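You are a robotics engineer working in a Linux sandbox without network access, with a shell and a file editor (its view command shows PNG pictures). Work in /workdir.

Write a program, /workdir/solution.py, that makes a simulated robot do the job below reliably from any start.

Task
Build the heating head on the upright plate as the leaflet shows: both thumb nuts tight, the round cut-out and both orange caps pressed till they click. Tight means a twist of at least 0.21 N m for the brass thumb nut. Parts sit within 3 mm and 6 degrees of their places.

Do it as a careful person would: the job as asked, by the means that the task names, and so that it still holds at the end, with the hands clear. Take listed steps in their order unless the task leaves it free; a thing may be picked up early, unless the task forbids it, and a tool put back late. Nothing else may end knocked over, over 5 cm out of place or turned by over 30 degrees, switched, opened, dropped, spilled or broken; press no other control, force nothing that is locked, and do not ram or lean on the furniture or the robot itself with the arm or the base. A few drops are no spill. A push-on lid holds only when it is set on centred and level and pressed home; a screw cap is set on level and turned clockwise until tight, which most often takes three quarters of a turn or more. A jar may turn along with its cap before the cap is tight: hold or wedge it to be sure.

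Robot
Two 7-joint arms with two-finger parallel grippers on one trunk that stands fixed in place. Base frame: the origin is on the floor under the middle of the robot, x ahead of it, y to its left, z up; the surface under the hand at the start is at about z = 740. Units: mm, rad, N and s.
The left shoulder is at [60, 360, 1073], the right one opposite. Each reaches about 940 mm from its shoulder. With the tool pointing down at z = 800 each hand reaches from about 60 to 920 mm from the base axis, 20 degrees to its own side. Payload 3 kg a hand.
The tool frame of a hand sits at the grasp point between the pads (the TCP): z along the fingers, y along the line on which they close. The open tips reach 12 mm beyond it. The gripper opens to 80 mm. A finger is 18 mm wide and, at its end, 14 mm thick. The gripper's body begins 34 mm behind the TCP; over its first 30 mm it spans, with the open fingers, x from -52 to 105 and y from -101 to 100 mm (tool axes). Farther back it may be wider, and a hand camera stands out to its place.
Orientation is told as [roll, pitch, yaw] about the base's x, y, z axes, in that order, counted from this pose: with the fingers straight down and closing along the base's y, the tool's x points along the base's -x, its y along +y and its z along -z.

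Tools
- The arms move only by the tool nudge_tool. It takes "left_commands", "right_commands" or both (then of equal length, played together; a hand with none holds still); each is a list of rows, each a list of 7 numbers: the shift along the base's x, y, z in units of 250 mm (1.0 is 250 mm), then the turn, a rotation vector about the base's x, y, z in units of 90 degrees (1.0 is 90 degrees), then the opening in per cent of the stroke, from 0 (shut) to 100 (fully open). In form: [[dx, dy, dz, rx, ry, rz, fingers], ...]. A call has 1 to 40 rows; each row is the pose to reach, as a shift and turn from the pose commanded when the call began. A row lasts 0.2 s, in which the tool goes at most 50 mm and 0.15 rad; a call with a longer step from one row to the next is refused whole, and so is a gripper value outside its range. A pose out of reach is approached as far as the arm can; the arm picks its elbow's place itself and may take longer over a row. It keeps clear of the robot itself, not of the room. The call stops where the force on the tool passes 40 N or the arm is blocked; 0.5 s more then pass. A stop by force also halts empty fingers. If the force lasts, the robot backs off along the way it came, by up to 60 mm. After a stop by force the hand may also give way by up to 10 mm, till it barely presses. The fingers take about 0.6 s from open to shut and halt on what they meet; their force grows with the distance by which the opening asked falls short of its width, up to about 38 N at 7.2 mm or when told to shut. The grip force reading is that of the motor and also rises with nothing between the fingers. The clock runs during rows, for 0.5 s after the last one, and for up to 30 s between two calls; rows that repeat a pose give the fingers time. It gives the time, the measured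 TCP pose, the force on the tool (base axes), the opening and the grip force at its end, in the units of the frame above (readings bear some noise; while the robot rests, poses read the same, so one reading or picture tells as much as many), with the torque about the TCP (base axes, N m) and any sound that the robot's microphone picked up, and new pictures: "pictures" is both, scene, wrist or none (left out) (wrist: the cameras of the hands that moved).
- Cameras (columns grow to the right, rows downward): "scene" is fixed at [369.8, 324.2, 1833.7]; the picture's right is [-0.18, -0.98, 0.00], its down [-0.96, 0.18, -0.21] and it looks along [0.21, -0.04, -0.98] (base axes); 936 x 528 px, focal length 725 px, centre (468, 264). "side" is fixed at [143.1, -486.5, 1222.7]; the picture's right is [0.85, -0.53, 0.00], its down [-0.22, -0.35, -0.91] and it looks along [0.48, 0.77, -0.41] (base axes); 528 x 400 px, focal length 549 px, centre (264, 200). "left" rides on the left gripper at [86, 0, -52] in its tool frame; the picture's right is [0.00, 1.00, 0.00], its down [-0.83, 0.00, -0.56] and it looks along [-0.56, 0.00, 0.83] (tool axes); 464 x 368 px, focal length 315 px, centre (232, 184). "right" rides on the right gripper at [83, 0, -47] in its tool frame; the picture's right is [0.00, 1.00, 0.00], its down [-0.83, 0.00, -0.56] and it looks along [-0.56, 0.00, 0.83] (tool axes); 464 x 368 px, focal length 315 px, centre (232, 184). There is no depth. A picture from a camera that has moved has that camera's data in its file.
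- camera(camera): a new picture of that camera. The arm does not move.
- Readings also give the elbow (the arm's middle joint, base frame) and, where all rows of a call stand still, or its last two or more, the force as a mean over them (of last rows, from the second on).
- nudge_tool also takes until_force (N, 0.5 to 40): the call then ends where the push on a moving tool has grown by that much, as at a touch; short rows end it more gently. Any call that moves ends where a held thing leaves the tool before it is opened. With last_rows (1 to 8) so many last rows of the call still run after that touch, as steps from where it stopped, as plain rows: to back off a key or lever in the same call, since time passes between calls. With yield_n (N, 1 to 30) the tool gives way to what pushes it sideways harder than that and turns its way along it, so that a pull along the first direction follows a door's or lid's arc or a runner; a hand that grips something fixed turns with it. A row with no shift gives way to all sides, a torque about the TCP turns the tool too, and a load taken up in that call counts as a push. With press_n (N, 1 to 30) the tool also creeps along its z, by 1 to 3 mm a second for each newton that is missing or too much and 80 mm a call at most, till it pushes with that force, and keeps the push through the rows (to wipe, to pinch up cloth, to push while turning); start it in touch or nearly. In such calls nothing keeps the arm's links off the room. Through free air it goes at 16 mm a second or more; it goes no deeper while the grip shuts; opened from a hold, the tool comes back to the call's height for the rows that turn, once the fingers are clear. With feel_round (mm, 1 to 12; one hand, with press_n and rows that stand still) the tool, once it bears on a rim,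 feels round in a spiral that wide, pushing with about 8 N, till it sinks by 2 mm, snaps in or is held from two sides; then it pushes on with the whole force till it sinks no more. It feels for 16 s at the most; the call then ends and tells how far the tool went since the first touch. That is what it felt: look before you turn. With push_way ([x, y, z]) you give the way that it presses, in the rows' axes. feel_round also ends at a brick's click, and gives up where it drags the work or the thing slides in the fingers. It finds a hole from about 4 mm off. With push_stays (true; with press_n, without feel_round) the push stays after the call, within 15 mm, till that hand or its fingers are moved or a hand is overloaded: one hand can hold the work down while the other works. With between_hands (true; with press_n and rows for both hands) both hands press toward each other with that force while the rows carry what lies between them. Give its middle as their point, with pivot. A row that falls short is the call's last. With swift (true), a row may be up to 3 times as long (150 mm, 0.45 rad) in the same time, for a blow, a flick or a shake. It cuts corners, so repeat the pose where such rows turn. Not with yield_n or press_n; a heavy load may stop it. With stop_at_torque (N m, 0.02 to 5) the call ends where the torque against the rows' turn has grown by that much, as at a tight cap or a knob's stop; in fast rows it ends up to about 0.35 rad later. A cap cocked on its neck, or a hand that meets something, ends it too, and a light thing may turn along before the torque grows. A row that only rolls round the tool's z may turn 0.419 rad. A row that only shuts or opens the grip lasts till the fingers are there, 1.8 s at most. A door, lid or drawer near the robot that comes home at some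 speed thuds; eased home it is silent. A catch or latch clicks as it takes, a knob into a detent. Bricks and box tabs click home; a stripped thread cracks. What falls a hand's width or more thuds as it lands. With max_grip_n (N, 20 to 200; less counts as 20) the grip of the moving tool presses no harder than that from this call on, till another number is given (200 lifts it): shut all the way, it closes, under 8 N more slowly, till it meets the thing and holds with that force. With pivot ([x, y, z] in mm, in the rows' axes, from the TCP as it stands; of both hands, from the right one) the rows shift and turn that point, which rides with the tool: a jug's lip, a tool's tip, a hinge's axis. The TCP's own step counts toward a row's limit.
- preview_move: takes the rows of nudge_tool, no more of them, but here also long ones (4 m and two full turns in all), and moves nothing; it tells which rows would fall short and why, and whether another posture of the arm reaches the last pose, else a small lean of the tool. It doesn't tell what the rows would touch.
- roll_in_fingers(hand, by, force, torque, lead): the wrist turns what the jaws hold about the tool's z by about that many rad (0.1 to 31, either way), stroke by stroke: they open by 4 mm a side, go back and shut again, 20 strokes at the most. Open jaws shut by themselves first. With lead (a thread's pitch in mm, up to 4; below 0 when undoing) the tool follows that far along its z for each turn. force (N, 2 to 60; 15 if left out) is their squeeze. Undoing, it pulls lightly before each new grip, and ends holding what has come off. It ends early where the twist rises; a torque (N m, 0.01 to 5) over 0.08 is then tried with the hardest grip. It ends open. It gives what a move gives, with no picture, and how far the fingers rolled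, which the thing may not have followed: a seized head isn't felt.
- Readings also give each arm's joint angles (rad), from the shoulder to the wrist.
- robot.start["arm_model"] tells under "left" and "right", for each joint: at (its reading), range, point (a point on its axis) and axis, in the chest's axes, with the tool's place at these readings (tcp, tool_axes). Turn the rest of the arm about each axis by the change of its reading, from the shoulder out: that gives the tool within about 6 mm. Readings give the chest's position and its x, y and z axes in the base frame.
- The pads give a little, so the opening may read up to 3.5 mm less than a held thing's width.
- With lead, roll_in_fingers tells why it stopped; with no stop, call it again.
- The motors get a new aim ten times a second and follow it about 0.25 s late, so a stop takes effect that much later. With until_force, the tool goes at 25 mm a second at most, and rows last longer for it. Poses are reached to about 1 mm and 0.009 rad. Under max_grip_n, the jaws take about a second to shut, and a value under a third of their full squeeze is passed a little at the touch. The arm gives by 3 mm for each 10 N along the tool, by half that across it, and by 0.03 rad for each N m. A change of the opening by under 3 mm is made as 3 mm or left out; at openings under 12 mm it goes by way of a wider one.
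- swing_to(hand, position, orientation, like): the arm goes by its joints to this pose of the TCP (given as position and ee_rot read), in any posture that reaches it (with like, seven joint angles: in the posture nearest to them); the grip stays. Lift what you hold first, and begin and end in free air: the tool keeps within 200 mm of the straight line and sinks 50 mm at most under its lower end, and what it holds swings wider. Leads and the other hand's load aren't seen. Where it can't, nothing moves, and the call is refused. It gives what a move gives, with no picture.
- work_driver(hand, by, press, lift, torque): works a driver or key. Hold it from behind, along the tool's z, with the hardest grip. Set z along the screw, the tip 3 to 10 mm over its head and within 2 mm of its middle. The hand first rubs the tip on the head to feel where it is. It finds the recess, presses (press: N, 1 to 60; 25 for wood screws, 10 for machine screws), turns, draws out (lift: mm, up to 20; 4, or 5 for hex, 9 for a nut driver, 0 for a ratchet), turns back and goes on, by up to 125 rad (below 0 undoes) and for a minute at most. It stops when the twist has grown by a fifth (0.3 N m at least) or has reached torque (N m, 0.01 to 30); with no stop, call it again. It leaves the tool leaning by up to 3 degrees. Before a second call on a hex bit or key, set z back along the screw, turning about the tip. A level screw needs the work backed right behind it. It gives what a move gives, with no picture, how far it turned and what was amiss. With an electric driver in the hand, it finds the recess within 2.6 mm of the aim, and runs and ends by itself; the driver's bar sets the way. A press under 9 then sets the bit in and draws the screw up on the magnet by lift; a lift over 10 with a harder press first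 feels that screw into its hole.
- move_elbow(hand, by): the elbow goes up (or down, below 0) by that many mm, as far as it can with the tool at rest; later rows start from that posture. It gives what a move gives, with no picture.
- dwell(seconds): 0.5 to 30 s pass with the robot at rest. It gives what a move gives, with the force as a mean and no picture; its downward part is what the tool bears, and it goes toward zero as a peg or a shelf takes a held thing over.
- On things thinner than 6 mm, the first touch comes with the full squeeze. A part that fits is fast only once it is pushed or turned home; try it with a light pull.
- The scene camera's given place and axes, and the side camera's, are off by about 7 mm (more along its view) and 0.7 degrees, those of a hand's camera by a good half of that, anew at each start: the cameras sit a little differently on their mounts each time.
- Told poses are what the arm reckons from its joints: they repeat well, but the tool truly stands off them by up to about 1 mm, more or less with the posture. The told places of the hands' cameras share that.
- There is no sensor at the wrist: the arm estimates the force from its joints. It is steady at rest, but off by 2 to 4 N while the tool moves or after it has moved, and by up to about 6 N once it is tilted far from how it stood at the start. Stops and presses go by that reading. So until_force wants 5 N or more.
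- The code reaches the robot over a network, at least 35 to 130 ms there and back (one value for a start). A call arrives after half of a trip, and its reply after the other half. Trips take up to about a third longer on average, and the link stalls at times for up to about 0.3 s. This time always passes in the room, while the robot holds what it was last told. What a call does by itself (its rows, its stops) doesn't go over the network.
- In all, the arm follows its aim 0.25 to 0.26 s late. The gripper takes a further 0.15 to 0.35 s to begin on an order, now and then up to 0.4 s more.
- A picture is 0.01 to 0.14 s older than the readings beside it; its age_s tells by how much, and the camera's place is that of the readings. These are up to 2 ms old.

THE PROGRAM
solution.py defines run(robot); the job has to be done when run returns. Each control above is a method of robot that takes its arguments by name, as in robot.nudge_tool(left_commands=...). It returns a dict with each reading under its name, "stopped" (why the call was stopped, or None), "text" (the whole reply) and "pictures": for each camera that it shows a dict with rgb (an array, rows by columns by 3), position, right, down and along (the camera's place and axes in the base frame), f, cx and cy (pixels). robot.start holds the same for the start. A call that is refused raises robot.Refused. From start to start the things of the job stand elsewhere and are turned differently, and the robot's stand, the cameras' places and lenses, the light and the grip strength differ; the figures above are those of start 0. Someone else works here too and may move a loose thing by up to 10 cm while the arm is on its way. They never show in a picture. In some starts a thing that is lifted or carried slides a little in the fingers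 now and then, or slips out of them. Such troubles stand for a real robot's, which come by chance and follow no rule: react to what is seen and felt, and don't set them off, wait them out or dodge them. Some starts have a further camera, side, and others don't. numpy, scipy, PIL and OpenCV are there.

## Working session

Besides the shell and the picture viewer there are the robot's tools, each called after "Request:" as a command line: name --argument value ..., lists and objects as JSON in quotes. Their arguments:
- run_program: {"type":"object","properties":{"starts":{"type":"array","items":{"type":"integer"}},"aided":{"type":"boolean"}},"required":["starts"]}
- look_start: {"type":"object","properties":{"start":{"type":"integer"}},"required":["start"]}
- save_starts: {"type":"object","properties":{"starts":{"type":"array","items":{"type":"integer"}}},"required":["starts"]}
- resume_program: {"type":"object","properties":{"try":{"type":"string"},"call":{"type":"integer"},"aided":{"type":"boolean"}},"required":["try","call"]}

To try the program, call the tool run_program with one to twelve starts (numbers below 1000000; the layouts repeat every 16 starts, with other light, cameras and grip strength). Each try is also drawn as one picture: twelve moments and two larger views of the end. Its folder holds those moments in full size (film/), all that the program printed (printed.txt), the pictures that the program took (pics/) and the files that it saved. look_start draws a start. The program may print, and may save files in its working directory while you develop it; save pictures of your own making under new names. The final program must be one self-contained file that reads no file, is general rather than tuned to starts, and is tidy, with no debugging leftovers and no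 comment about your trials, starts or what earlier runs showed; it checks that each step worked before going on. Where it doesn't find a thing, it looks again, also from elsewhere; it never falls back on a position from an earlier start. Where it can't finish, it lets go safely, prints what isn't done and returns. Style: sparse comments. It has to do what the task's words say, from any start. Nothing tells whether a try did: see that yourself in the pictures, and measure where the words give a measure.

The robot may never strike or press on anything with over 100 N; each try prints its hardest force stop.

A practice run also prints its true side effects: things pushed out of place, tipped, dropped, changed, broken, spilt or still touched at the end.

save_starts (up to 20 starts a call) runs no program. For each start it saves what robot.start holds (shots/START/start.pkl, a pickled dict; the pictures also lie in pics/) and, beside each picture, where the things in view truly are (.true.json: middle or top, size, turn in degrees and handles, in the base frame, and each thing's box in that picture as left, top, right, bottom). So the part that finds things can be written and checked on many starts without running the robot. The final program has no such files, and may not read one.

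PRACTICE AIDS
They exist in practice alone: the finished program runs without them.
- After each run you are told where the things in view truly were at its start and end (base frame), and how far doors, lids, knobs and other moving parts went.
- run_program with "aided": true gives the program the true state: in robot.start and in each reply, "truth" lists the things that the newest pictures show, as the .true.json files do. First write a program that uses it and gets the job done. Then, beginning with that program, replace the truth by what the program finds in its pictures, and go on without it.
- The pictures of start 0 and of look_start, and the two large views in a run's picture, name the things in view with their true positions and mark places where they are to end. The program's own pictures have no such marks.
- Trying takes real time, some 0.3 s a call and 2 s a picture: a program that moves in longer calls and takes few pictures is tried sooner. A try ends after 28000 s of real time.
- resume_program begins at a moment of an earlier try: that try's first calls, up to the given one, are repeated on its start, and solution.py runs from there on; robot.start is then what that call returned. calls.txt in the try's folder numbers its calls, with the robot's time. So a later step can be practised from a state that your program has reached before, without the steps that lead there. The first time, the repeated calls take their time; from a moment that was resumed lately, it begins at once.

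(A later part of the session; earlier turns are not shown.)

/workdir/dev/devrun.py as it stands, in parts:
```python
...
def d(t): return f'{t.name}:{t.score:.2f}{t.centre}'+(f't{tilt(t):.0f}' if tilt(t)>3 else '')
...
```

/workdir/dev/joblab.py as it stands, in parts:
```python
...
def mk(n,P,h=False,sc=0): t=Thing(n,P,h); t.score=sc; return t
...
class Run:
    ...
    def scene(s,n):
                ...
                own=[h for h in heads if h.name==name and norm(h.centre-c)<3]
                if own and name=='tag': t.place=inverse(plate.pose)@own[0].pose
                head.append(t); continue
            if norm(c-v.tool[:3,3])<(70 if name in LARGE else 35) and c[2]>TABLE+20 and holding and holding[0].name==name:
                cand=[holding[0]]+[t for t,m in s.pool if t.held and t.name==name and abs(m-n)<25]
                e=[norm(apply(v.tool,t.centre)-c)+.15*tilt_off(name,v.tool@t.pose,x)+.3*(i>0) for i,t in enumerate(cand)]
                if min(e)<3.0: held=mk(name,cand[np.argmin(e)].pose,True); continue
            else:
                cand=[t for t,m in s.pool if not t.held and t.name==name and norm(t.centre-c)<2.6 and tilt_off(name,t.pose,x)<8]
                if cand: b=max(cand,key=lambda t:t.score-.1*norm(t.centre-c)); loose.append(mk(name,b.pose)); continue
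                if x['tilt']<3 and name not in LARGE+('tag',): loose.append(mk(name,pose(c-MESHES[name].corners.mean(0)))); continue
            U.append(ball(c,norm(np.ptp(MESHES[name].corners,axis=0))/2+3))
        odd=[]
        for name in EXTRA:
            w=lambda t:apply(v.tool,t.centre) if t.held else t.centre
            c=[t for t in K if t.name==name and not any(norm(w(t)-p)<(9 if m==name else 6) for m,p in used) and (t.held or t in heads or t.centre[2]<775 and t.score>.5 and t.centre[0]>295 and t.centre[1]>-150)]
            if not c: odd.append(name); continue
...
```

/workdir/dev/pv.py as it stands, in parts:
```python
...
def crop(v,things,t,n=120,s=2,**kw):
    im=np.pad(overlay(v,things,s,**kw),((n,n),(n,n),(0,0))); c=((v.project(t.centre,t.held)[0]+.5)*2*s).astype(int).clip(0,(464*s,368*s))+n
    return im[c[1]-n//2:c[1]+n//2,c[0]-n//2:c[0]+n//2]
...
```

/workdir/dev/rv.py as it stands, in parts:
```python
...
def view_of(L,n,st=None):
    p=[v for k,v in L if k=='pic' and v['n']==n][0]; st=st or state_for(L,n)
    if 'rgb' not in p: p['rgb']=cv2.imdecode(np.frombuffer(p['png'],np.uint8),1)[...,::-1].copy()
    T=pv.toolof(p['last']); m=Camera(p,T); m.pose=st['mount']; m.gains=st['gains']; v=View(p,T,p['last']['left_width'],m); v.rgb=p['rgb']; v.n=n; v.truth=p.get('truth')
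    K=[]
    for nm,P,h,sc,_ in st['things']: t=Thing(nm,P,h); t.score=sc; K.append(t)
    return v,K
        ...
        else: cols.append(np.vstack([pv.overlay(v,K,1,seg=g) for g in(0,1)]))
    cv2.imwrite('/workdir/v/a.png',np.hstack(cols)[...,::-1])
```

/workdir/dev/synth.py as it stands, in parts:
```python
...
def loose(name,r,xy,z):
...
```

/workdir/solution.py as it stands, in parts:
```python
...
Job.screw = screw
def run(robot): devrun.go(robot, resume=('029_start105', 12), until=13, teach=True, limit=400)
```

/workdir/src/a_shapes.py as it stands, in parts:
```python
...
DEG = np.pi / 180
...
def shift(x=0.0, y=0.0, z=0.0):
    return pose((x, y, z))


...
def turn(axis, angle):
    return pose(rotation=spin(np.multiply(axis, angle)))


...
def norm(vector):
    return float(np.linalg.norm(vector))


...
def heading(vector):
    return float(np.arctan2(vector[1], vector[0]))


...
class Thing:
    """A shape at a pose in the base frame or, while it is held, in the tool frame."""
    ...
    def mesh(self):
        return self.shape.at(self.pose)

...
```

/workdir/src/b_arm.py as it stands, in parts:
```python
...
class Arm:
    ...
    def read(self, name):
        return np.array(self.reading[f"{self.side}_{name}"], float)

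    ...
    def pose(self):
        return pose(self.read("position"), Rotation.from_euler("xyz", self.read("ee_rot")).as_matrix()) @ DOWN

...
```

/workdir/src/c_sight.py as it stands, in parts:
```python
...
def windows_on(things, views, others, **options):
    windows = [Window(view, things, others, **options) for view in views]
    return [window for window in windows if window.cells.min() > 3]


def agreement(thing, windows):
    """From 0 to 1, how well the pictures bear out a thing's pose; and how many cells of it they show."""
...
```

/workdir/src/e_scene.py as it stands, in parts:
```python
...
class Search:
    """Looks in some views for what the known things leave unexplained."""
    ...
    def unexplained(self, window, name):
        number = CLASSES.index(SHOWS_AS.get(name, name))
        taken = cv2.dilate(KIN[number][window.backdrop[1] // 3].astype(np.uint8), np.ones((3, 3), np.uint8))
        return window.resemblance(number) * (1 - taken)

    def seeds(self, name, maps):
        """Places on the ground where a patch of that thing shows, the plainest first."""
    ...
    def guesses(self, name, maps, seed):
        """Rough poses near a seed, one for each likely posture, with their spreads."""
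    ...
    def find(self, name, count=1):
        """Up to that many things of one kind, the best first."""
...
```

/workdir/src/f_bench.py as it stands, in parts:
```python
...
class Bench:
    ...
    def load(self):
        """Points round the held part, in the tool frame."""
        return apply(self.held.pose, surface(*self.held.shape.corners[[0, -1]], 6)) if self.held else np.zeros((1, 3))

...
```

```bash
cd /workdir; grep -h -e "passed its limit" runs/029_start10[26]/calls.log | cut -c1-60;  W=180 dev/lg 029_start106 66 100 | cut -c1-200; W=180 dev/lg 029_start102 222 232 | cut -c1-200
```

```text
489 t=880 l 2r d=(0.0 0.0 0.0) g=0.0  -> (546.0 187.0 760.4)
82 t=164 l 7r d=(-0.0 -0.1 -205.7) g=40.0  -> (589.1 571.4 8
85 t=169 l 3r d=(0.1 -0.1 -42.1) g=40.0  -> (589.6 571.0 876
66 2r d=(-0.1 0.1 -0.0) g=40.0  -> (603.6 333.1 964.7) F(0.4 1.1 2.4) w=40.0 tz=0.04 
68 19r d=(-13.2 36.0 0.0) g=40.0  -> (589.8 369.3 964.7) F(-1.2 0.4 0.9) w=40.0 tz=-0.06 
69 2r d=(0.1 0.0 0.0) g=40.0  -> (589.9 369.4 964.7) F(-1.1 0.4 0.9) w=40.0 tz=-0.07 
# survey leaflet:0.66[847.9 331.  872.7] rack:0.76[552.1 575.2 757. ] board:0.76[552.4 124.8 750.6] holder:0.00[605.4 350.3 760. ] plate:0.00[605.1 350.4 840.6] pad:1.23[358.9 285.
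# === STEP 0 element call 70 cpu 41 mem 270
71 4r d=(69.8 21.8 0.0) g=40.0  -> (659.9 391.4 964.4) F(0.6 0.1 1.3) w=40.0 tz=0.01 
72 3r d=(-0.0 -0.0 -47.7) g=40.0  -> (659.9 391.8 916.9) F(-0.2 1.0 1.3) w=40.0 tz=0.09 
# review [73] -  + 
74 7r d=(-160.3 -11.3 10.0) g=40.0  -> (499.4 380.0 926.8) F(0.2 1.2 0.0) w=40.0 tz=-0.03 
75 2r d=(0.0 0.0 -10.0) g=40.0  -> (499.4 380.5 917.2) F(0.4 1.5 0.8) w=40.0 tz=-0.01 
# review [73, 76] -  + element:0.41[564.9 566.1 779.3]t131
77 8r d=(89.2 190.7 0.0) g=40.0  -> (589.5 570.5 917.2) F(0.5 0.7 1.2) w=40.0 tz=0.01 
78 4r d=(-0.1 0.1 -58.8) g=40.0  -> (592.7 575.1 873.8) F(-1.0 5.0 34.0) w=41.0 tz=-0.01 
79 16r d=(-142.7 -215.1 206.2) g=40.0  -> (446.6 355.8 1063.6) F(0.6 1.4 0.2) w=40.0 tz=0.01 
80 swing_to position=[446.6, 355.8, 1063.6] orientation=[-0.02, 0.01, -0.01] -> (446.2 355.4 1063.9) F(-0.2 1.0 0.8) w=40.0 tz=-0.03 
81 11r d=(142.6 215.5 0.0) g=40.0  -> (588.8 571.5 1064.3) F(0.1 1.5 1.8) w=40.0 tz=-0.03 
82 7r d=(-0.0 -0.1 -205.7) g=40.0  -> (589.1 571.4 875.7) F(0.0 0.9 2.2) w=40.0 tz=0.05 stopped in row 7 (left hand): the force on the tool passed its limit at 40 N (the readings a
83 4r d=(-11.2 -16.9 24.7) g=40.0  -> (578.1 554.4 900.1) F(0.0 0.4 0.8) w=40.0 tz=0.00 
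# SETBACK travel the arm was stopped on its way
84 3r d=(10.8 16.4 0.0) g=40.0  -> (588.4 571.2 900.1) F(-0.6 0.9 0.7) w=40.0 tz=-0.19 
85 3r d=(0.1 -0.1 -42.1) g=40.0  -> (589.6 571.0 876.0) F(0.6 0.6 3.1) w=40.0 tz=-0.04 stopped in row 3 (left hand): the force on the tool passed its limit at 40 N (the readings ar
86 5r d=(-9.2 -13.0 29.2) g=40.0  -> (579.5 558.6 904.1) F(0.4 1.1 1.6) w=40.0 tz=0.15 
# SETBACK travel the arm was stopped on its way
87 9r d=(-138.5 52.8 51.7) g=40.0  -> (441.4 611.4 956.5) F(-1.1 1.7 1.2) w=40.0 tz=-0.10 
88 2r d=(0.1 -0.1 0.0) g=40.0  -> (441.3 611.1 956.4) F(-1.4 1.5 1.4) w=40.0 tz=-0.03 
# review [73, 76, 89] -  + element:0.86[580.8 575.4 804.4] err[-1.2  1.4  0.4]
90 7r d=(175.5 -59.8 0.0) g=40.0  -> (615.8 552.7 956.4) F(0.7 1.0 1.9) w=40.0 tz=0.07 
91 13r d=(-165.8 -192.7 123.6) g=40.0  -> (451.1 358.6 1079.7) F(-1.2 0.4 1.0) w=40.0 tz=0.10 
92 swing_to position=[451.1, 358.6, 1079.7] orientation=[0.0, 0.0, 0.0] -> (451.3 358.7 1079.7) F(-1.1 0.3 0.9) w=40.0 tz=0.10 
93 11r d=(165.8 192.4 0.0) g=40.0  -> (617.2 550.5 1080.3) F(0.4 1.0 1.2) w=40.0 tz=0.19 
94 7r d=(-0.0 0.1 -205.3) g=40.0  -> (616.6 550.7 874.2) F(-0.2 0.9 0.7) w=40.0 tz=0.14 
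96 18r d=(-16.8 34.3 42.2) g=40.0  -> (600.9 585.8 916.6) F(-0.5 0.7 0.5) w=40.0 tz=-0.14 
97 2r d=(-0.1 -0.1 0.0) g=40.0  -> (600.8 585.8 916.7) F(0.0 0.5 0.5) w=40.0 tz=-0.08 
# review [95, 98] - element:0.86[580.8 575.4 804.4] + element:0.92[582.4 575.2 803.9] err[ 0.4  1.2 -0.1]
99 22r d=(-18.4 -10.2 0.0) g=52.0  -> (582.1 574.7 916.4) F(-0.7 -0.2 0.6) w=52.0 tz=0.00 
100 3r d=(-0.0 0.1 -28.8) g=52.0  -> (582.3 575.2 888.0) F(-0.1 1.0 1.6) w=52.0 tz=0.09 
222 22r d=(14.4 1.0 0.0) g=26.0  -> (463.6 158.8 826.0) F(-0.5 -0.2 -0.5) w=26.2 tz=0.01 
223 3r d=(-0.1 0.0 -37.7) g=26.0  -> (463.3 158.9 788.0) F(-0.9 -0.1 -0.8) w=26.2 tz=0.17 
# seize spacer:1.13[463.1 158.7 748.1] [-19, 0, 0] open 26 cost 0.1 firm True corr [-0.07, -0.31, -0.66]
225 1r d=(-0.1 -0.3 -8.7) g=26.0  -> (463.3 158.9 779.7) F(-1.6 -0.8 0.3) w=26.2 tz=0.08 
226 9r d=(-0.0 -0.0 -22.1) g=26.0 uf=6 -> (463.6 158.5 757.4) F(-1.4 -0.5 0.4) w=26.2 tz=0.13 
227 2r d=(0.0 0.0 0.0) g=0.0  -> (463.6 158.6 757.3) F(-1.3 -0.4 0.5) w=14.4 tz=0.12 
228 5r d=(0.0 0.0 30.0) g=0.0  -> (463.6 158.6 787.1) F(-1.1 0.3 -0.1) w=14.4 tz=0.14 
# held 229 spacer:1.19[ 0.3 -0.1  8.5] moved [-0.2 -0.1 -0.8]r[-0.  -0.4  0. ]  err[ 0.3 -0.4 -0.4]
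# insert spacer (0, 56.0, 0) [67, 1, 1]
230 17r d=(106.3 362.6 156.6) g=0.0  -> (462.8 158.6 937.6) F(-0.8 -0.9 -0.3) w=0.0 tz=0.09 heard: thud | stopped in row 4 (left hand): the held thing left the tool; the commanded 
# SETBACK move the spacer slipped out of the fingers
231 5r d=(0.0 0.0 45.0) g=0.0  -> (462.5 158.9 982.9) F(-2.0 0.1 -1.1) w=0.0 tz=0.06 
232 7r d=(-34.9 35.3 0.0) g=0.0  -> (427.3 194.1 983.0) F(-1.6 -0.1 0.9) w=0.0 tz=0.03 
```

```bash
cd /workdir/dev; cat /tmp/gen.log; grep -h "# survey" ../runs/029_start10[0-6]/calls.log | sed -e 's/\[[^]]*\]//g' | cut -c10-420; cat > q.py <<'E'
from devrun import *
import rv,pv
L=harness.load('029_start106',False); cols=[]
ns=[v['n'] for k,v in L if k=='pic' and v['n']<70]
st=[v for k,v in L if k=='state' and v['tag']=='survey'][0]
e=Thing('element',pose((582.4,575.2,804-60.5))@turn(Z,0))
V=[]
for n in ns[1:]:
    v,K=rv.view_of(L,n,st); V.append(v)
e=Thing('element',pose((582.4,575.2,744)))
S=Search(V,[k for k in K if k.name not in HOLDS])
print(e.centre)
for v in V:
    W=windows_on([e],[v],K)
    if W and agreement(e,W)[1]>30: print(v.n,np.round(agreement(e,W),2)); cols.append(np.vstack([pv.crop(v,K+[e],e,300,1,seg=g) for g in (0,1)]))
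maps=[S.unexplained(w,'element') for w in S.windows]
for s in S.seeds('element',maps)[:12]: print(s,[d(t) for t,_ in S.guesses('element',maps,s)])
print([d(t) for t in S.find('element')])
H=max(c.shape[0] for c in cols)
cv2.imwrite('/workdir/v/a.png',np.hstack([np.pad(c,((0,H-c.shape[0]),(0,0),(0,0))) for c in cols[:6]])[...,::-1])
E
python3 q.py
```

```text
leaflet:0.67 rack:0.77 board:0.71 holder:0.00 plate:0.00 pad:1.23 flange:1.17 shield:1.14 nut:1.11 bead:1.09 bead:1.07 bush:1.06 spacer:1.03 bush:1.03 spacer:1.02 cap:1.01t90 tag:1.01 sensor:1.00 link:0.97 washer:0.92 nut:0.83 cap:0.68t88 cutout:0.64t92 mount 
leaflet:0.64 rack:0.81 board:0.79 holder:0.00 plate:0.00 pad:1.22 shield:1.17 flange:1.15 nut:1.11 bead:1.11 bush:1.05 bead:1.05 spacer:1.04 bush:1.04 spacer:1.04 sensor:1.02 cap:1.01t90 washer:1.00 tag:0.95t55 link:0.91 nut:0.87 cap:0.70t90 cutout:0.60t93 mount 
leaflet:0.66 rack:0.78 board:0.79 holder:0.00 plate:0.00 pad:1.23 shield:1.21 flange:1.15 element:0.76 nut:1.14 bead:1.09 bush:1.08 bush:1.06 bead:1.03 washer:1.02 spacer:1.00 cap:0.97t88 link:0.93 tag:0.91t55 sensor:0.89 spacer:0.83 cutout:0.58t95 nut:0.57 cap:0.56t94 mount 
leaflet:0.67 rack:0.79 board:0.77 holder:0.00 plate:0.00 pad:1.22 flange:1.11 shield:0.71t179 nut:1.16 spacer:1.08 bush:1.06 bush:1.06 spacer:1.06 bead:1.04 tag:1.04 bead:1.01 sensor:1.00 cap:0.97t95 link:0.88 nut:0.83 cap:0.72t90 cutout:0.70t92 mount 
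leaflet:0.65 rack:0.75 board:0.71 holder:0.00 plate:0.00 pad:1.23 shield:1.21 flange:1.16 element:0.73 nut:1.09 bush:1.05 bush:1.05 bead:1.03 spacer:1.02 bead:1.02 tag:1.00t18 sensor:1.00 washer:0.99 cap:0.97t89 link:0.94 nut:0.81 cap:0.75t89 cutout:0.62t93 mount 
leaflet:0.66 rack:0.76 board:0.76 holder:0.00 plate:0.00 pad:1.23 shield:1.22 flange:1.12 nut:1.14 bush:1.08 bead:1.07 bead:1.06 bush:1.04 spacer:1.04 spacer:1.01 tag:1.01t23 cap:0.98t93 washer:0.97 sensor:0.95 link:0.94 cap:0.73t89 nut:0.69 cutout:0.59t96 mount 
[582.4  575.2  804.03]
7 [  0.43 152.78]
10 [  0.38 126.78]
13 [  0.47 179.89]
30 [  0.3  142.44]
33 [ 0.35 64.22]
39 [ 0.48 54.22]
67 [  0.47 122.33]
[582.67 562.7  789.28] []
[585.38 596.53 788.36] []
[580.46 593.95 789.43] []
[583.1  555.21 789.17] []
[581.32 593.14 789.37] []
[579.37 595.06 789.25] []
[581.64 556.43 789.53] []
[219.09 354.28 755.31] []
[884.43 542.63 826.64] []
[579.22 556.38 788.98] []
[ 981.57 -332.82  755.84] []
[579.88 553.4  789.68] []
[]
```

View /workdir/v/a.png

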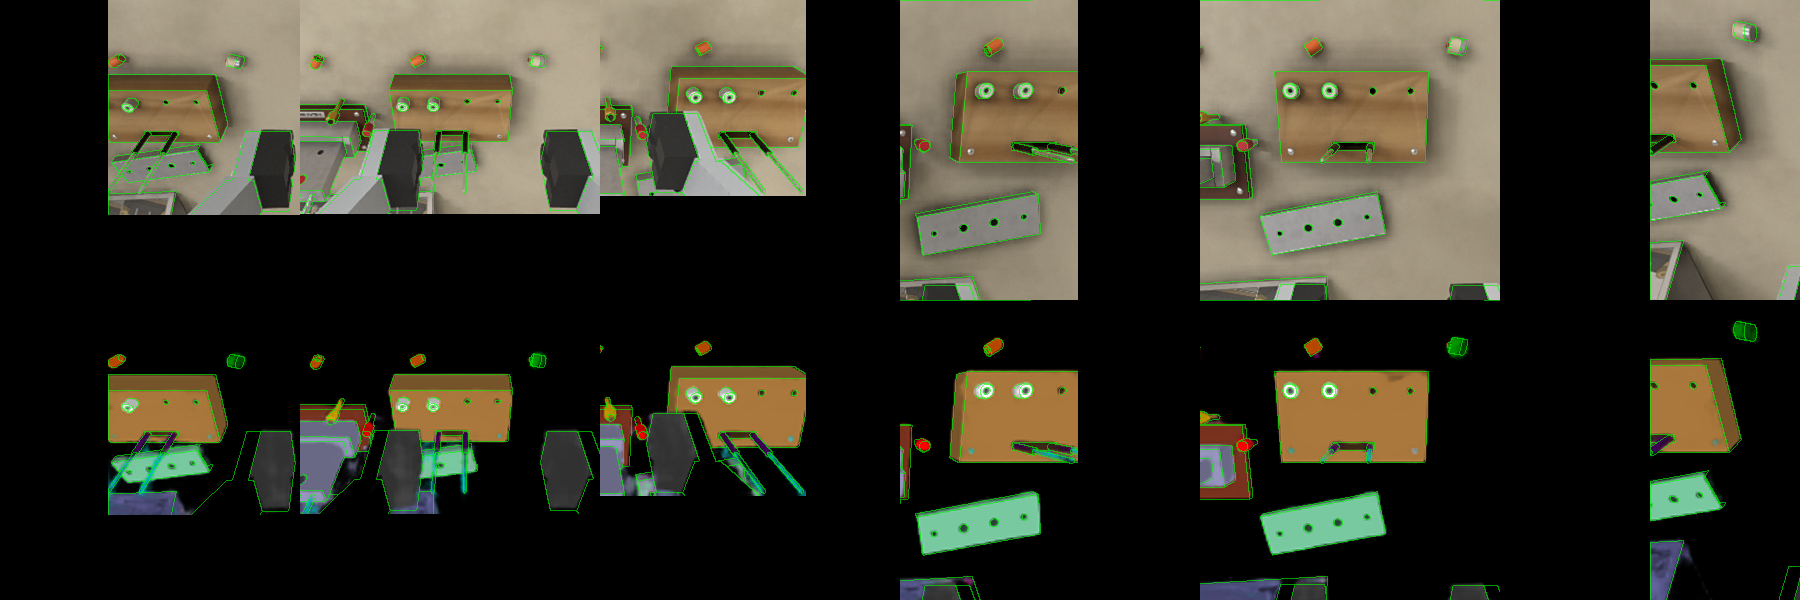

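```bash
cd /workdir/dev; cat > q.py <<'E'
from devrun import *
import rv,pv
un=Search.unexplained
for run in ['029_start106','029_start100','029_start101','029_start103','029_start102','029_start105']:
    L=harness.load(run,False)
    st=[v for k,v in L if k=='state' and v['tag']=='survey'][0]
    ns=[v['n'] for k,v in L if k=='pic' and v['n']<=st['n']]
    V=[]
    for n in ns[1:]:
        v,K=rv.view_of(L,n,st); V.append(v)
    del L
    out=[]
    for k in (1,2,3):
        Search.unexplained=lambda s,w,name: cv2.dilate(un(s,w,name),np.ones((k,k)))
        S=Search(V,[k for k in K if k.name not in HOLDS]); t0=time.process_time()
        out.append((k,[d(t) for t in S.find('element')],round(time.process_time()-t0,1)))
    print(run,out,flush=True)
E
python3 q.py; cat /tmp/gen.log
```

```text
029_start106 [(1, [], 1.2), (2, ['element:0.41[582.36 575.09 804.56]'], 1.7), (3, ['element:0.41[582.3  575.   804.51]'], 2.1)]
029_start100 [(1, [], 0.7), (2, ['element:0.39[583.13 525.51 804.05]'], 1.3), (3, ['element:0.39[583.09 525.37 804.05]'], 1.3)]
029_start101 [(1, [], 0.5), (2, ['element:0.43[682.53 525.4  803.86]'], 0.9), (3, ['element:0.43[682.52 525.38 803.86]'], 1.1)]
029_start103 [(1, [], 0.5), (2, ['element:0.39[632.67 575.08 804.5 ]'], 0.9), (3, ['element:0.39[632.68 575.02 804.5 ]'], 0.9)]
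029_start102 [(1, ['element:0.47[582.04 674.77 804.46]'], 1.4), (2, ['element:0.47[582.08 674.72 804.45]'], 1.6), (3, ['element:0.46[582.03 674.78 804.48]'], 1.5)]
029_start105 [(1, ['element:0.43[582.25 574.45 804.48]'], 1.7), (2, ['element:0.43[582.3  574.5  804.49]'], 1.6), (3, ['element:0.43[582.27 574.47 804.49]'], 1.8)]
029_start100 2042 45s
```

```bash
cd /workdir; W=260 dev/lg 029_start102 476 492 | cut -c1-260; W=200 dev/lg 029_start102 402 442 | grep -v "# head" | cut -c1-200
```

```text
476 swing_to position=[512.66, 191.71, 955.42] orientation=[-0.0, 0.09, -3.14] -> (513.1 191.5 955.5) F(-1.6 0.5 -0.1) w=23.9 tz=0.19 
477 swing_to position=[512.66, 191.71, 955.42] orientation=[-0.0, 0.09, -3.14] -> (513.0 191.4 955.6) F(-0.4 -0.5 0.3) w=23.9 tz=0.05 
478 swing_to position=[512.66, 191.71, 955.42] orientation=[-0.0, 0.09, -3.14] -> (512.9 191.5 955.6) F(-0.7 1.0 -0.2) w=23.9 tz=0.03 
479 6r d=(-0.2 0.1 -136.6) g=24.4  -> (512.6 192.2 819.0) F(0.1 1.5 0.2) w=23.9 tz=-0.04 
481 16r d=(31.5 -18.6 6.2) g=24.4  -> (544.4 173.5 824.9) F(-1.1 1.3 1.0) w=23.9 tz=-0.09 
482 2r d=(-0.0 -0.1 0.1) g=24.4  -> (544.3 173.5 825.0) F(-1.2 1.3 1.1) w=23.9 tz=-0.08 
# review [480, 483] - washer:1.02[545.8 187.5 749. ] + washer:1.14[546.2 187.3 748.8] err[ 0.2  0.3 -0.2]
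484 16r d=(2.0 14.1 0.0) g=26.0  -> (546.2 187.6 825.3) F(-2.0 -1.9 0.5) w=27.0 tz=0.13 
485 3r d=(-0.0 -0.1 -35.6) g=26.0  -> (546.0 186.9 789.3) F(-1.7 0.8 0.7) w=27.0 tz=0.23 
# seize washer:1.14[546.2 187.3 748.3] [18, 0, 0] open 26 cost 0.0 firm True corr [0.06, 0.04, -0.5]
487 1r d=(0.1 0.1 -8.4) g=26.0  -> (546.1 186.8 780.7) F(-1.5 0.5 -0.2) w=27.0 tz=0.08 
488 9r d=(0.0 0.1 -21.9) g=26.0 uf=6 -> (545.9 186.9 760.4) F(-3.2 -0.4 2.4) w=27.0 tz=0.21 
# short 1.32
489 2r d=(0.0 0.0 0.0) g=0.0  -> (546.0 187.0 760.4) F(-1.9 1.2 0.6) w=14.1 tz=0.07 stopped in row 1 (left hand): the force on the tool passed its limit at 40 N (the readings are from after the stop); the commanded pose is now the measured one
490 5r d=(0.0 0.0 30.0) g=0.0  -> (545.9 186.9 790.2) F(-0.1 0.8 0.9) w=0.0 tz=0.05 
# SETBACK move the washer slipped out of the fingers
491 5r d=(0.0 0.0 45.0) g=0.0  -> (545.8 187.4 835.1) F(-1.4 0.6 -0.5) w=0.0 tz=0.02 
492 6r d=(-40.3 13.7 85.9) g=0.0  -> (506.0 200.7 921.3) F(-0.8 -0.8 0.2) w=0.0 tz=0.20 
402 15r d=(-0.2 -0.1 -35.1) g=0.0 uf=6 -> (605.4 428.6 897.6) F(-1.3 -0.7 0.9) w=49.8 tz=0.15 
403 2r d=(0.0 0.0 0.0) g=60.2  -> (605.4 428.6 897.6) F(-1.2 -0.6 1.3) w=59.7 tz=0.13 
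404 5r d=(0.0 0.0 45.0) g=60.2  -> (605.1 428.5 942.9) F(-1.0 0.3 -0.1) w=59.7 tz=0.08 
# verified flange:1.15[605.1 450.3 889.9] [-0.   0.  -0.1]r[ 0.3 -0.3  0.6]
# === STEP 10 tag call 405 cpu 125 mem 269
406 8r d=(-62.1 -191.4 0.0) g=60.2  -> (543.0 237.4 942.6) F(-0.7 1.5 0.7) w=59.7 tz=0.20 
407 5r d=(0.1 -0.0 -101.5) g=60.2  -> (543.1 237.6 840.7) F(-1.6 1.1 0.8) w=59.7 tz=0.06 
409 16r d=(12.8 21.4 4.1) g=60.2  -> (556.3 259.0 845.6) F(0.1 -0.4 0.3) w=59.7 tz=0.10 
410 2r d=(-0.0 -0.0 -0.1) g=60.2  -> (556.4 258.9 845.4) F(-0.1 0.8 0.9) w=59.7 tz=0.03 
# review [408, 411] - tag:0.91[552.2 263.  756.7]t55 + tag:0.99[552.5 263.5 756.9]t52 err[ 0.5  0.5 -0.1]
412 4r d=(-17.7 5.4 0.0) g=25.5  -> (538.3 264.2 845.3) F(-0.4 0.8 0.2) w=25.8 tz=0.16 
413 swing_to position=[538.45, 264.24, 845.2] orientation=[0.21, -0.17, -0.18] -> (538.1 264.3 845.6) F(-1.7 0.8 -1.4) w=25.8 tz=0.03 
414 swing_to position=[538.45, 264.24, 845.2] orientation=[0.21, -0.17, -0.18] -> (538.3 264.8 844.7) F(-0.7 1.0 -0.3) w=25.8 tz=0.00 
415 3r d=(0.2 -0.6 -45.4) g=25.5  -> (538.0 263.5 799.9) F(-2.5 2.2 2.0) w=25.8 tz=0.01 
# seize tag:0.99[552.5 263.3 756.8]t51 [-8, -10, 12] open 26 cost 16.4 firm False corr [-0.03, -0.14, -0.1]
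417 1r d=(-0.0 -0.1 -8.1) g=25.5  -> (538.3 263.6 791.6) F(-0.4 0.9 1.8) w=25.8 tz=0.19 
418 9r d=(0.0 0.1 -22.1) g=25.5 uf=6 -> (538.1 263.7 770.0) F(-0.2 2.0 0.1) w=25.8 tz=0.13 
419 2r d=(0.0 0.0 0.0) g=0.0  -> (538.7 263.0 775.4) F(-4.0 1.9 16.6) w=0.0 tz=0.07 
420 2r d=(0.0 0.0 0.0) g=25.5  -> (538.3 263.1 776.2) F(-1.3 0.8 -0.3) w=25.8 tz=0.05 
# SETBACK seize the fingers missed the tag
421 5r d=(0.0 0.0 45.0) g=25.5  -> (538.8 263.8 814.5) F(-1.2 1.1 -0.7) w=25.8 tz=0.00 
422 6r d=(40.5 -4.7 53.5) g=25.5  -> (579.0 258.7 868.4) F(-2.1 -0.1 -1.0) w=25.8 tz=0.14 
423 3r d=(0.1 0.1 -26.9) g=25.5  -> (579.2 259.3 841.3) F(-0.3 1.8 2.6) w=25.8 tz=0.05 
425 13r d=(-30.2 -0.5 4.0) g=25.5  -> (549.5 258.4 845.7) F(-1.4 -0.1 -0.7) w=25.8 tz=-0.01 
426 swing_to position=[549.15, 258.61, 845.33] orientation=[0.0, -0.17, -1.4] -> (550.0 258.4 845.4) F(-1.5 0.3 0.7) w=25.8 tz=0.16 
427 swing_to position=[549.15, 258.61, 845.33] orientation=[0.0, -0.17, -1.4] -> (549.3 258.2 845.4) F(0.0 -0.2 0.0) w=25.8 tz=0.07 
428 2r d=(-0.2 0.5 -0.2) g=25.5  -> (549.2 258.5 845.3) F(0.7 -0.1 -0.2) w=25.8 tz=0.09 
# review [424, 429] - tag:0.99[552.5 263.3 756.8]t51 + tag:1.05[553.1 262.2 756.3]t42 err[ 0.1  0.2 -0.7] tag:0.35[565.3 -40.3 745. ]
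430 17r d=(-9.0 6.9 7.9) g=25.5  -> (540.5 265.6 853.2) F(-2.2 -0.1 -0.3) w=25.8 tz=0.02 
431 4r d=(-0.1 -0.0 -56.7) g=25.5  -> (539.8 265.8 796.3) F(-0.8 1.6 0.9) w=25.8 tz=0.18 
# seize tag:1.05[553.1 262.3 756.1]t41 [174, 0, -12] open 26 cost 18.3 firm False corr [-0.0, 0.03, -0.17]
433 1r d=(0.1 -0.0 -8.2) g=25.5  -> (539.9 265.8 788.2) F(-1.2 1.6 -0.3) w=25.8 tz=0.06 
434 9r d=(0.0 -0.1 -22.0) g=25.5 uf=6 -> (540.0 266.2 766.0) F(-0.3 0.5 1.5) w=25.8 tz=0.12 
435 2r d=(0.0 0.0 0.0) g=0.0  -> (540.1 266.2 766.2) F(-0.4 0.3 1.8) w=14.1 tz=0.12 
436 5r d=(0.0 0.0 30.0) g=0.0  -> (539.7 265.5 796.0) F(-1.7 0.3 0.6) w=14.1 tz=0.11 
# held 437 tag:0.35[13.4  4.3 11.1]t29 moved [ 0.1 -0.3  1.8]r[ 0.  -2.9  0.1]  err[-3.2 -2.8 -5.8]
# SET DOWN tag:0.35[13.4  4.3 11.1]t29 False
438 16r d=(-79.3 -179.1 20.4) g=0.0  -> (461.0 87.1 816.2) F(-0.2 1.9 -0.5) w=14.1 tz=0.31 
439 3r d=(-0.1 -0.1 -41.9) g=0.0  -> (460.8 87.1 775.2) F(-0.8 1.0 0.2) w=14.1 tz=0.09 
440 8r d=(-0.0 -0.1 -15.8) g=0.0 uf=6 -> (460.9 86.6 758.8) F(-1.3 0.0 0.6) w=14.1 tz=0.26 
441 2r d=(0.0 0.0 0.0) g=24.1  -> (460.9 86.6 758.7) F(-1.4 -0.2 0.7) w=23.9 tz=0.26 
442 5r d=(0.0 0.0 45.0) g=24.1  -> (460.9 86.8 803.5) F(-1.7 0.9 0.9) w=23.9 tz=0.01 
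```

```bash
cd /workdir; grep -B6 -H "left the tool" runs/0[12]*/calls.log | grep -e "left the tool" -e "g=0.0  -> .* 2r" -e " 2r d=(0.0 0.0 0.0) g=0.0" | sed -e 's/rot([^)]*)//' -e 's/runs.//' -e 's/calls.log//' | cut -c1-200; cat /tmp/gen.log; grep -h "# held" runs/02[789]*/calls.log | awk '{ s=$0; sub(/.*moved \[/,"",s); sub(/\].*/,"",s); n=split(s,a," "); m=sqrt(a[1]^2+a[2]^2+a[3]^2); if (m>1.8) print }' | cut -c1-150
```

```text
028_start96/-225 t=482 l 2r d=(0.0 0.0 0.0) g=0.0  -> (721.2 547.7 753.1)  F(-1.3 -2.2 -0.3) w=52.7 tz=0.03 hardest press of base, trunk or arm so far: 43 N
028_start96/:226 t=483 l 5r d=(0.0 0.0 30.0) g=0.0  -> (720.6 547.7 783.1)  F(-0.8 -1.1 -1.6) w=42.8 tz=-0.06 hardest press of base, trunk or arm so far: 43 N | stopped in row 5 (left hand): the held 
029_start102/-227 t=410 l 2r d=(0.0 0.0 0.0) g=0.0  -> (463.6 158.6 757.3)  F(-1.3 -0.4 0.5) w=14.4 tz=0.12 
029_start102/:230 t=414 l 17r d=(106.3 362.6 156.6) g=0.0  -> (462.8 158.6 937.6)  F(-0.8 -0.9 -0.3) w=0.0 tz=0.09 heard: thud | stopped in row 4 (left hand): the held thing left the tool; the command
029_start100 2042 45s
029_start102 2349 100s
/workdir/dev/joblab.py:104: RuntimeWarning: invalid value encountered in divide
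  e=err*(RARE[cl]+RARE[v.classes.argmax(-1)]+.03); p=(p/p.sum()+e/(e.sum()+30)).ravel()+1e-9; out=[]
Traceback (most recent call last):
  File "/workdir/dev/joblab.py", line 122, in <module>
    A+=crops(v,labels(v,K,U,odd,weak),r,12 if close else 7)
       ~~~~~^^^^^^^^^^^^^^^^^^^^^^^^^^^^^^^^^^^^^^^^^^^^^^^
  File "/workdir/dev/joblab.py", line 105, in crops
    for i in r.choice(len(p),n,p=p/p.sum()):
             ~~~~~~~~^^^^^^^^^^^^^^^^^^^^^^
  File "numpy/random/_generator.pyx", line 890, in numpy.random._generator.Generator.choice
ValueError: Probabilities contain NaN
# held 207 spacer:1.06[ 2.  -0.2 17.6]t11 moved [-1.7 -0.2  0.7]r[ 0.  -4.1 -0. ]  err[-1.6 -0.4 -2.2]
# held 209 spacer:1.12[ 0.1 -0.2 21.4] moved [-1.9 -0.   3.9]r[ 0.1 13.1 -0. ]  err[-0.6 -0.7 -1.6]
# held 79 link:0.67[-17.9  -0.2  22.8]t50 moved [-2.6 -0.2  2.5]r[-0.1  0.5 -0.2]  err[ 0.3 -0.4 -5.1]
# held 89 link:0.76[-0.9 -0.2 24.9]t5 moved [-0.2 -0.4  2.7]r[-0.1  8.4 -0.1]  err[ 0.4  0.4 -3.1]
# held 110 link:0.34[-10.2   0.1  18.6]t58 moved [-2.4  0.1  5.9]r[0.  9.6 0. ]  err[-2.7  1.2 -4.7]
# held 121 link:0.66[-7.1  0.1 16.9]t57 moved [ 2.2  0.1 -1.4]r[0.  0.5 0. ]  err[ 0.3  3.6 -0.5]
# held 151 link:0.83[-0.7  0.  22.9]t4 moved [-0.6  0.   1.7]r[-0.2  3.5  0. ]  err[ 0.4 -1.4 -2.4]
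# held 156 link:0.72[-0.6  0.  17.1]t12 moved [ 0.1  0.  -5.8]r[ 0.6 -8.8  0.1]  err[-0.2 -2.5 -3. ]
# held 163 link:0.58[ 0.1  0.2 14.3]t12 moved [ 1.   0.  -3.1]r[ 0.  -6.9  0. ]  err[-0.8 -6.4 -4.8]
# held 165 link:0.59[ 2.8  0.1 11.9]t14 moved [ 2.6 -0.1 -2.4]r[-0.4 -2.6 -0.1]  err[-0.2 -3.9 -3.1]
# held 167 link:0.88[ 4.4  0.1 10.5]t15 moved [ 1.6  0.  -1.4]r[-0.3 -0.4 -0.1]  err[ 0.4 -2.2 -0.7]
# held 202 link:0.27[-3.7  0.6 20.7]t39 moved [-4.3  0.6  3.6]r[ 0.1 -1.8 -0.1]  err[ 0.7 -0.  -6.5]
# held 206 link:0.17[-5.   1.5 22.6]t39 moved [-1.3  0.9  1.9]r[ 0.3  0.1 -0.1]  err[ 4.7 -7.2 -0.4]
# held 235 link:0.76[-0.3 -1.  18.4]t9 moved [-0.5 -0.6 -2. ]r[-0.6 -6.4 -0.2]  err[-0.5  0.8 -2. ]
# held 589 cutout:0.46[-2.9  0.2 14. ]t58 moved [-4.8  0.2  3.5]r[-0.   2.3 -0. ] 
# held 139 link:1.06[ 4.5  0.2 24.2]t14 moved [-2.5  0.2  1.7]r[-0.3 -6.7  0.1]  err[-2.7 -1.7 -1.5]
# held 311 shield:1.19[-0.6  0.  11.5] moved [-0.3 -0.1  2.8]r[-0.2  0.3 -0.1]  err[ 0.2  0.6 -0.5]
# held 389 tag:0.90[-13.3  -1.3   8.8]t38 moved [-0.2  1.1 -1.6]r[-0.1  3.3  0.5]  err[-0.8  0.2 -0.4]
# held 344 shield:1.02[ 1.1 -0.3 15.3]t12 moved [-0.5 -0.3  6.3]r[-0.   2.4 -0.1]  err[ 0.2  2.1 -0.2]
# held 437 tag:0.35[13.4  4.3 11.1]t29 moved [ 0.1 -0.3  1.8]r[ 0.  -2.9  0.1]  err[-3.2 -2.8 -5.8]
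# held 464 tag:0.99[12.7 -0.1 11.7] moved [-0.3 -0.1  2.3]r[ 0.1  0.3 -0.1]  err[-0.8  0.2 -2.5]
# held 546 nut:1.11[-1.2  0.3 16.5] moved [-0.3  0.3  4.8]r[ 0.2  0.6 -0. ]  err[-0.7  0.7 -0.9]
# held 697 cutout:0.48[-0.1  0.  12.1]t57 moved [-2.3  0.   2.5]r[-0.   2.1 -0. ] 
# held 906 cap:0.57[-4.8 -0.3 14.8]t58 moved [-6.5 -0.3  4.7]r[-0.  -0.1 -0.1] 
# held 944 cap:0.72[-2.5 -0.1 11.6]t25 moved [-3.4 -0.1  3.4]r[-0.1 15.5  0. ] 
# held 154 sensor:1.20[-0.1  0.3 22.7] moved [-0.2  0.3  1.8]r[-0.3 -0.4  0. ]  err[ 0.4  0.2 -0.3]
# held 215 bead:1.05[-0.9  0.2 10.5]t3 moved [-0.5  0.   1.9]r[0.  1.4 0. ]  err[-0.8 -1.4 -1.6]
# held 767 cutout:0.67[ 1.5  0.2 12.2]t59 moved [-2.   0.2  2.1]r[0.  2.3 0. ] 
# held 1046 cap:0.50[-12.7  -0.1  14.2]t49 moved [-7.  -0.1  5.8]r[-0.1 -0.5  0.1] 
# held 157 sensor:1.12[ 4.9  0.2 23.6]t21 moved [-1.7  0.2  1.1]r[ 0.5  1.7 -0.3]  err[ 1.5 -1.4 -1.1]
# held 381 tag:1.13[ 8.1  0.4 14.6]t9 moved [-0.9  0.4  1.9]r[ 0.2 -0.6 -0.5]  err[ 0.8  0.3 -3.2]
# held 604 cutout:0.63[ 0.6  0.3 11.8]t61 moved [-1.4  0.3  1.8]r[0.  3.5 0.1] 
# held 825 cap:0.54[-1.5  0.2 15.5]t56 moved [-3.8  0.2  3.9]r[0.  1.3 0. ] 
```

```bash
cd /workdir/dev; sed -n '/^def board_mesh/,/^$/p' ../src/a_shapes.py; python3 - <<'E'
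import re
s=open('joblab.py').read()
s=s.replace("p=(p/p.sum()+e","p=(p/(p.sum()+1e-9)+e")
s=s.replace("""                cand=[t for t,m in s.pool if not t.held and t.name==name and norm""","""                if name=='washer' and 30<x['tilt']<70 and abs(c[2]-754)<2:
                    b=[t for t in K if t.name=='board']; pts=b[0].mesh.triangles.reshape(-1,3); pts=pts[(pts[:,2]>755)&(np.linalg.norm((pts-c)[:,:2],axis=1)<22)]
                    if len(pts):
                        P=pose(c+(0,0,.3))@turn(Z,heading(c-pts.mean(0)))@turn(Y,x['tilt']*DEG)@shift(z=-.9); loose.append(mk(name,P)); continue
                cand=[t for t,m in s.pool if not t.held and t.name==name and norm""")
open('joblab.py','w').write(s)
E
python3 joblab.py show 029_start103 395,398,422,425
```

```text
def board_mesh():
    pieces = [prism(rectangle(48, 84), 0, 8, "wood"), prism(rectangle(4, 5) + (8, 50), 8, 16, "wood", SIDE)]
    pieces += [prism(circle(2, 8) + (-28, y), 8, 13, "rod", SIDE) for y in (-66, -22, 22, 66)]
    for y in (-50, 50):
        pieces += [prism(circle(5, 12) + (26, y), 8, 16, "wood", SIDE),
                   prism(circle(2, 8) + (26, y), 16, 21, "rod", SIDE)]
    return join(pieces)

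395 0 [] ['washer:0.43[618.49  72.48 754.04]t49']
398 0 [] ['washer:0.22[619.29  72.71 753.9 ]t49']
422 0 [] ['washer:0.16[619.51  73.09 754.07]t49']
425 0 [] ['washer:0.36[618.8   72.34 754.04]t49']
```

View /workdir/v/a.png

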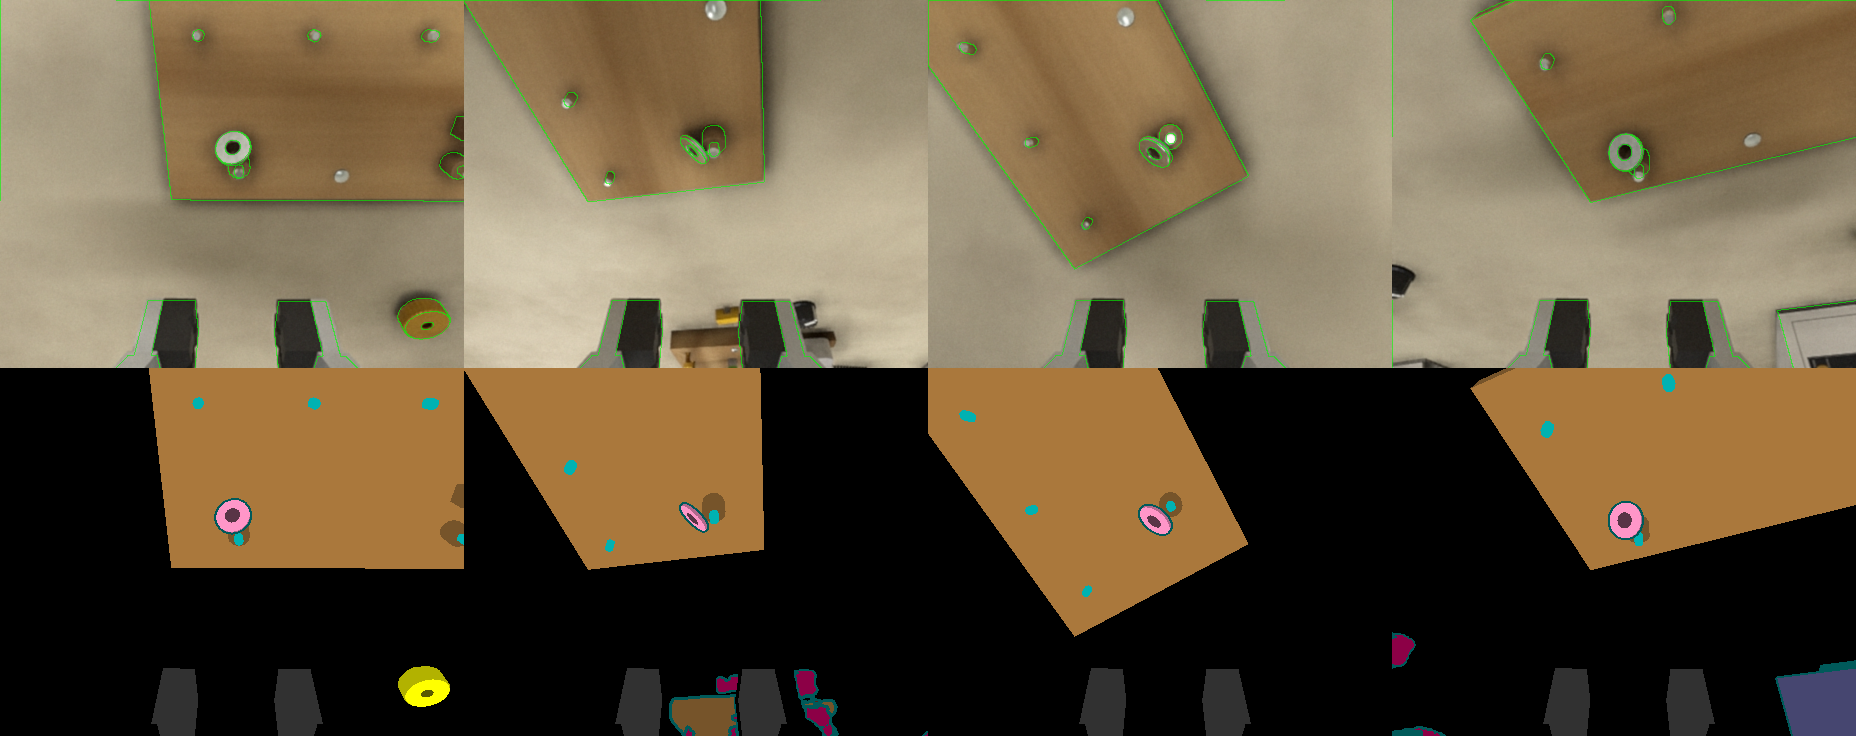

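```bash
cd /workdir/dev; nohup sh -c "python3 joblab.py gen 029_start105 029_start103" > /tmp/gen.log 2>&1 &
cd /workdir/dev; nohup sh -c "python3 joblab.py gen 029_start106 029_start101" > /tmp/gen2.log 2>&1 &
cd /workdir/dev; cat ed.py; cat fake.py
```

```text
def sub(f,a,b):
    import glob
    f=glob.glob(f'/workdir/src/{f}*')[0] if len(f)==1 else f
    s=open(f).read(); assert s.count(a)==1,(f,a,s.count(a)); open(f,'w').write(s.replace(a,b))
"""kinematic stand-in for the simulator (perfect labels), to test the logic offline: fake.py SCENE [slip names]"""
from devrun import *
ST=pickle.load(open('/workdir/shots/0/start.pkl','rb'))
class Fake:
    class Refused(Exception): pass
    def __init__(s,scene,slips=(),seed=0):
        K,_=pickle.load(open(f'/workdir/data/scene_{scene}.pk','rb')); s.K=[Thing(n,p) for n,p in K]; s.slips=list(slips); s.r=np.random.default_rng(seed)
        s.kin=Kinematics(ST['arm_model']['left'],pose(ST['chest position'],np.transpose(ST['chest axes'])))
        s.P=[t for t in s.K if t.name=='stand'][0].pose@shift(z=PLATE_HEIGHT); s.start=dict(ST); s.T=Arm(s,'left').pose; s.w=80.; s.held=None; s.t=0; s.turned={}; s.hits=[]
        s.mount=Camera(ST['pictures']['left'],s.T); s.told=s.mount.pose; s.mount.move(np.array([1.5,-2,1,.005,-.008,.004])); J.segment=s.segment; s.carried=0
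    def segment(s,rgb): return s.maps.pop(0)
    maps=[]
    def camera(s,camera):
        v=View.__new__(View); v.focal=157.5; v.centre=np.array([115.5,91.5]); v.size=np.array([232,184]); v.tool=s.T; v.mount=s.mount; v.fingers=Thing('f',np.eye(4),True,fingers(s.w))
        w=Window(v,(),(),detail=1); w.scale=2; w.backdrop=(-1,0,0.); l=w.draw(s.K+[v.fingers])[1]
        soft=lambda a,n:(cv2.GaussianBlur(cv2.resize(np.eye(n,dtype='f4')[a],(232,184),interpolation=cv2.INTER_AREA),(0,0),.4)*255).astype('u1')
        if s.t>5: s.maps.append([soft(l//3,22),soft(l%3,3)])
        s.t+=2; C=s.T@s.told
        return dict(pictures=dict(left=dict(rgb=np.full((8,8,3),128,'u1'),f=315,cx=232,cy=184,position=C[:3,3],right=C[:3,0],down=C[:3,1],along=C[:3,2])))
    def reply(s,stopped=None,tz=0,fz=0,**k):
        q,room=s.kin.solve(s.T,s.sw)
        if room[0]<0.02: s.hits.append(f'IK{s.T[:3,3]}')
        return dict(stopped=stopped,text=str(k or ''),t=s.t,left_position=s.T[:3,3].copy(),left_ee_rot=Rotation.from_matrix(s.T[:3,:3]@DOWN[:3,:3]).as_euler('xyz'),left_width=s.w,left_wrist_force=[0,0,fz],left_wrist_torque=[0,0,tz],**{'left_joint angles':q[0]},**k)
    sw=0.
    def swing_to(s,**k): s.sw=k['like'][2]; return s.reply()
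    def drop(s,t):
        t.pose=s.T@t.pose; t.held=False; s.held=None; L=inverse(s.P)@t.pose
        for st in STEPS:
            if st.name==t.name and norm((L[:3,3]-st.seat)[:2])<2.5 and L[2,3]<st.entry+1: t.pose=s.P@pose(st.seat)@turn(Z,heading(L[:3,0])); t.err=L[:3,3]-st.seat; return
        rack=[k for k in s.K if k.name=='rack'][0]
        if t.name in RACK_STEPS and norm(((inverse(rack.pose)@t.pose)[:3,3]-RACK_STEPS[t.name].seat)[:2])<2.5: t.pose=rack.pose@pose(RACK_STEPS[t.name].seat)@turn(Z,heading(t.pose[:3,0])); return
        a=t.pose[:3,2]; goal=Z*np.sign(a[2]) if (abs(a[2])>.9 and t.name not in RACK_STEPS) or t.name in('shield','pad','flange','tag','washer') else unit(a*(1,1,0)+(1e-3,0,0))
        t.move(np.r_[0,0,0,unit(np.cross(a,goal))*angle_between(a,goal)])
        te=Terrain([k for k in s.K if k is not t]); t.pose=raised(t.pose,te.sink(t.mesh.triangles.reshape(-1,3),0))
    def nudge_tool(s,left_commands=None,right_commands=None,**o):
        s.t+=4
        if right_commands: return dict(ST,stopped=None,right_position=PARKED[:3,3],right_ee_rot=[0,0,0])
        T0=s.T; want=left_commands[-1][6]*.8; k={}; tz=fz=0; te=Terrain([t for t in s.K if not t.held]); path=[]; s.t+=.2*len(left_commands)-3.5
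        for row in left_commands:
            T=pose(T0[:3,3]+np.array(row[:3])*250,spin(np.array(row[3:6])*np.pi/2)@T0[:3,:3]); g=gap(s.T,T); assert g[0]<=50 and (g[1]<=.15 or g[1]<.42 and abs(s.T[:3,2]@T[:3,2])>.98),g
            t=s.held
            if t:
                L=inverse(s.P)@T@t.pose
                if t.name=='nut' and norm(np.abs(L[:2,3])-(0,56))<2 and L[2,3]<47.2:
                    a=s.turned[id(t)]=s.turned.get(id(t),0)+g[1]; tz=.3*(a>30)
                    if 'until_force' in o: s.T=raised(T,47-L[2,3]); return s.reply('force')
                if t.name in('cap','cutout') and abs(L[0,3])<2 and 30<L[2,3]<dict(cap=53,cutout=36.6)[t.name]: k['heard']='snap'
                s.carried+=g[0]
                if t.name in s.slips and s.carried>90:
                    s.slips.remove(t.name); s.T=T; t.pose=shift(*s.r.normal(size=2)*25)@t.pose; s.drop(t); s.w=0; return s.reply('left the tool')
            if 'press_n' in o and s.w==0:
                t=min((t for t in s.K if t.name in HOLDS),key=lambda t:norm(t.centre-T[:3,3])/t.shape.radius); t.pose=pose(T[:3,3]-s.T[:3,3])@t.pose
            s.T=T; path.append(T)
            if 'until_force' in o and not t and s.w==0 and te.hand_lift(T[None],0,0,0,0)[0]>0: return s.reply('force')
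        if g[0]>.5:
            h=te.hand_lift(np.array(path),max(s.w,want*(not s.held)),0,0,0).max()
            if h>1.8: s.hits.append(f'{s.t:.0f}s hit {h:.1f} {s.T[:3,3]}')
        if s.held and want>s.w: s.drop(s.held)
        if not s.held and want==0 and s.w>0:
            for t in s.K:
                if t.name in HOLDS:
                    p=apply(inverse(s.T),np.vstack([t.mesh.triangles.reshape(-1,3),t.centre,apply(t.pose,surface(*t.shape.corners[[0,-1]],2))[:9999*(t.name in LARGE+('tag',))]])); p=p[(np.abs(p[:,0])<9)&(p[:,2]<13)&(p[:,2]>-12)&(np.abs(p[:,1])<s.w/2+1)]
                    if len(p)>2:
                        H=inverse(s.T)@t.pose; Q=squared_up(t.name,H); firm=gap(H,Q)[1]<.35; t.pose=Q if firm else H; t.held=True; s.held=t; s.w=HOLDS[t.name].width-1.2 if firm else np.ptp(p[:,1]); s.carried=0; break
        if not s.held: s.w=want
        return s.reply(None,tz,fz,**k)
if __name__=='__main__':
    os.makedirs(f'/workdir/runs/F{sys.argv[1]}',exist_ok=True); os.chdir(f'/workdir/runs/F{sys.argv[1]}')
    F=Fake(int(sys.argv[1]),sys.argv[2:]); go(F)
    print('placed',sum(hasattr(t,'err') for t in F.K),'of',sum(t.name in HOLDS for t in F.K),'worst',max([norm(t.err[:2]) for t in F.K if hasattr(t,'err')]+[0]),F.hits[:6],'mem',resource.getrusage(resource.RUSAGE_SELF).ru_maxrss//1024)
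```

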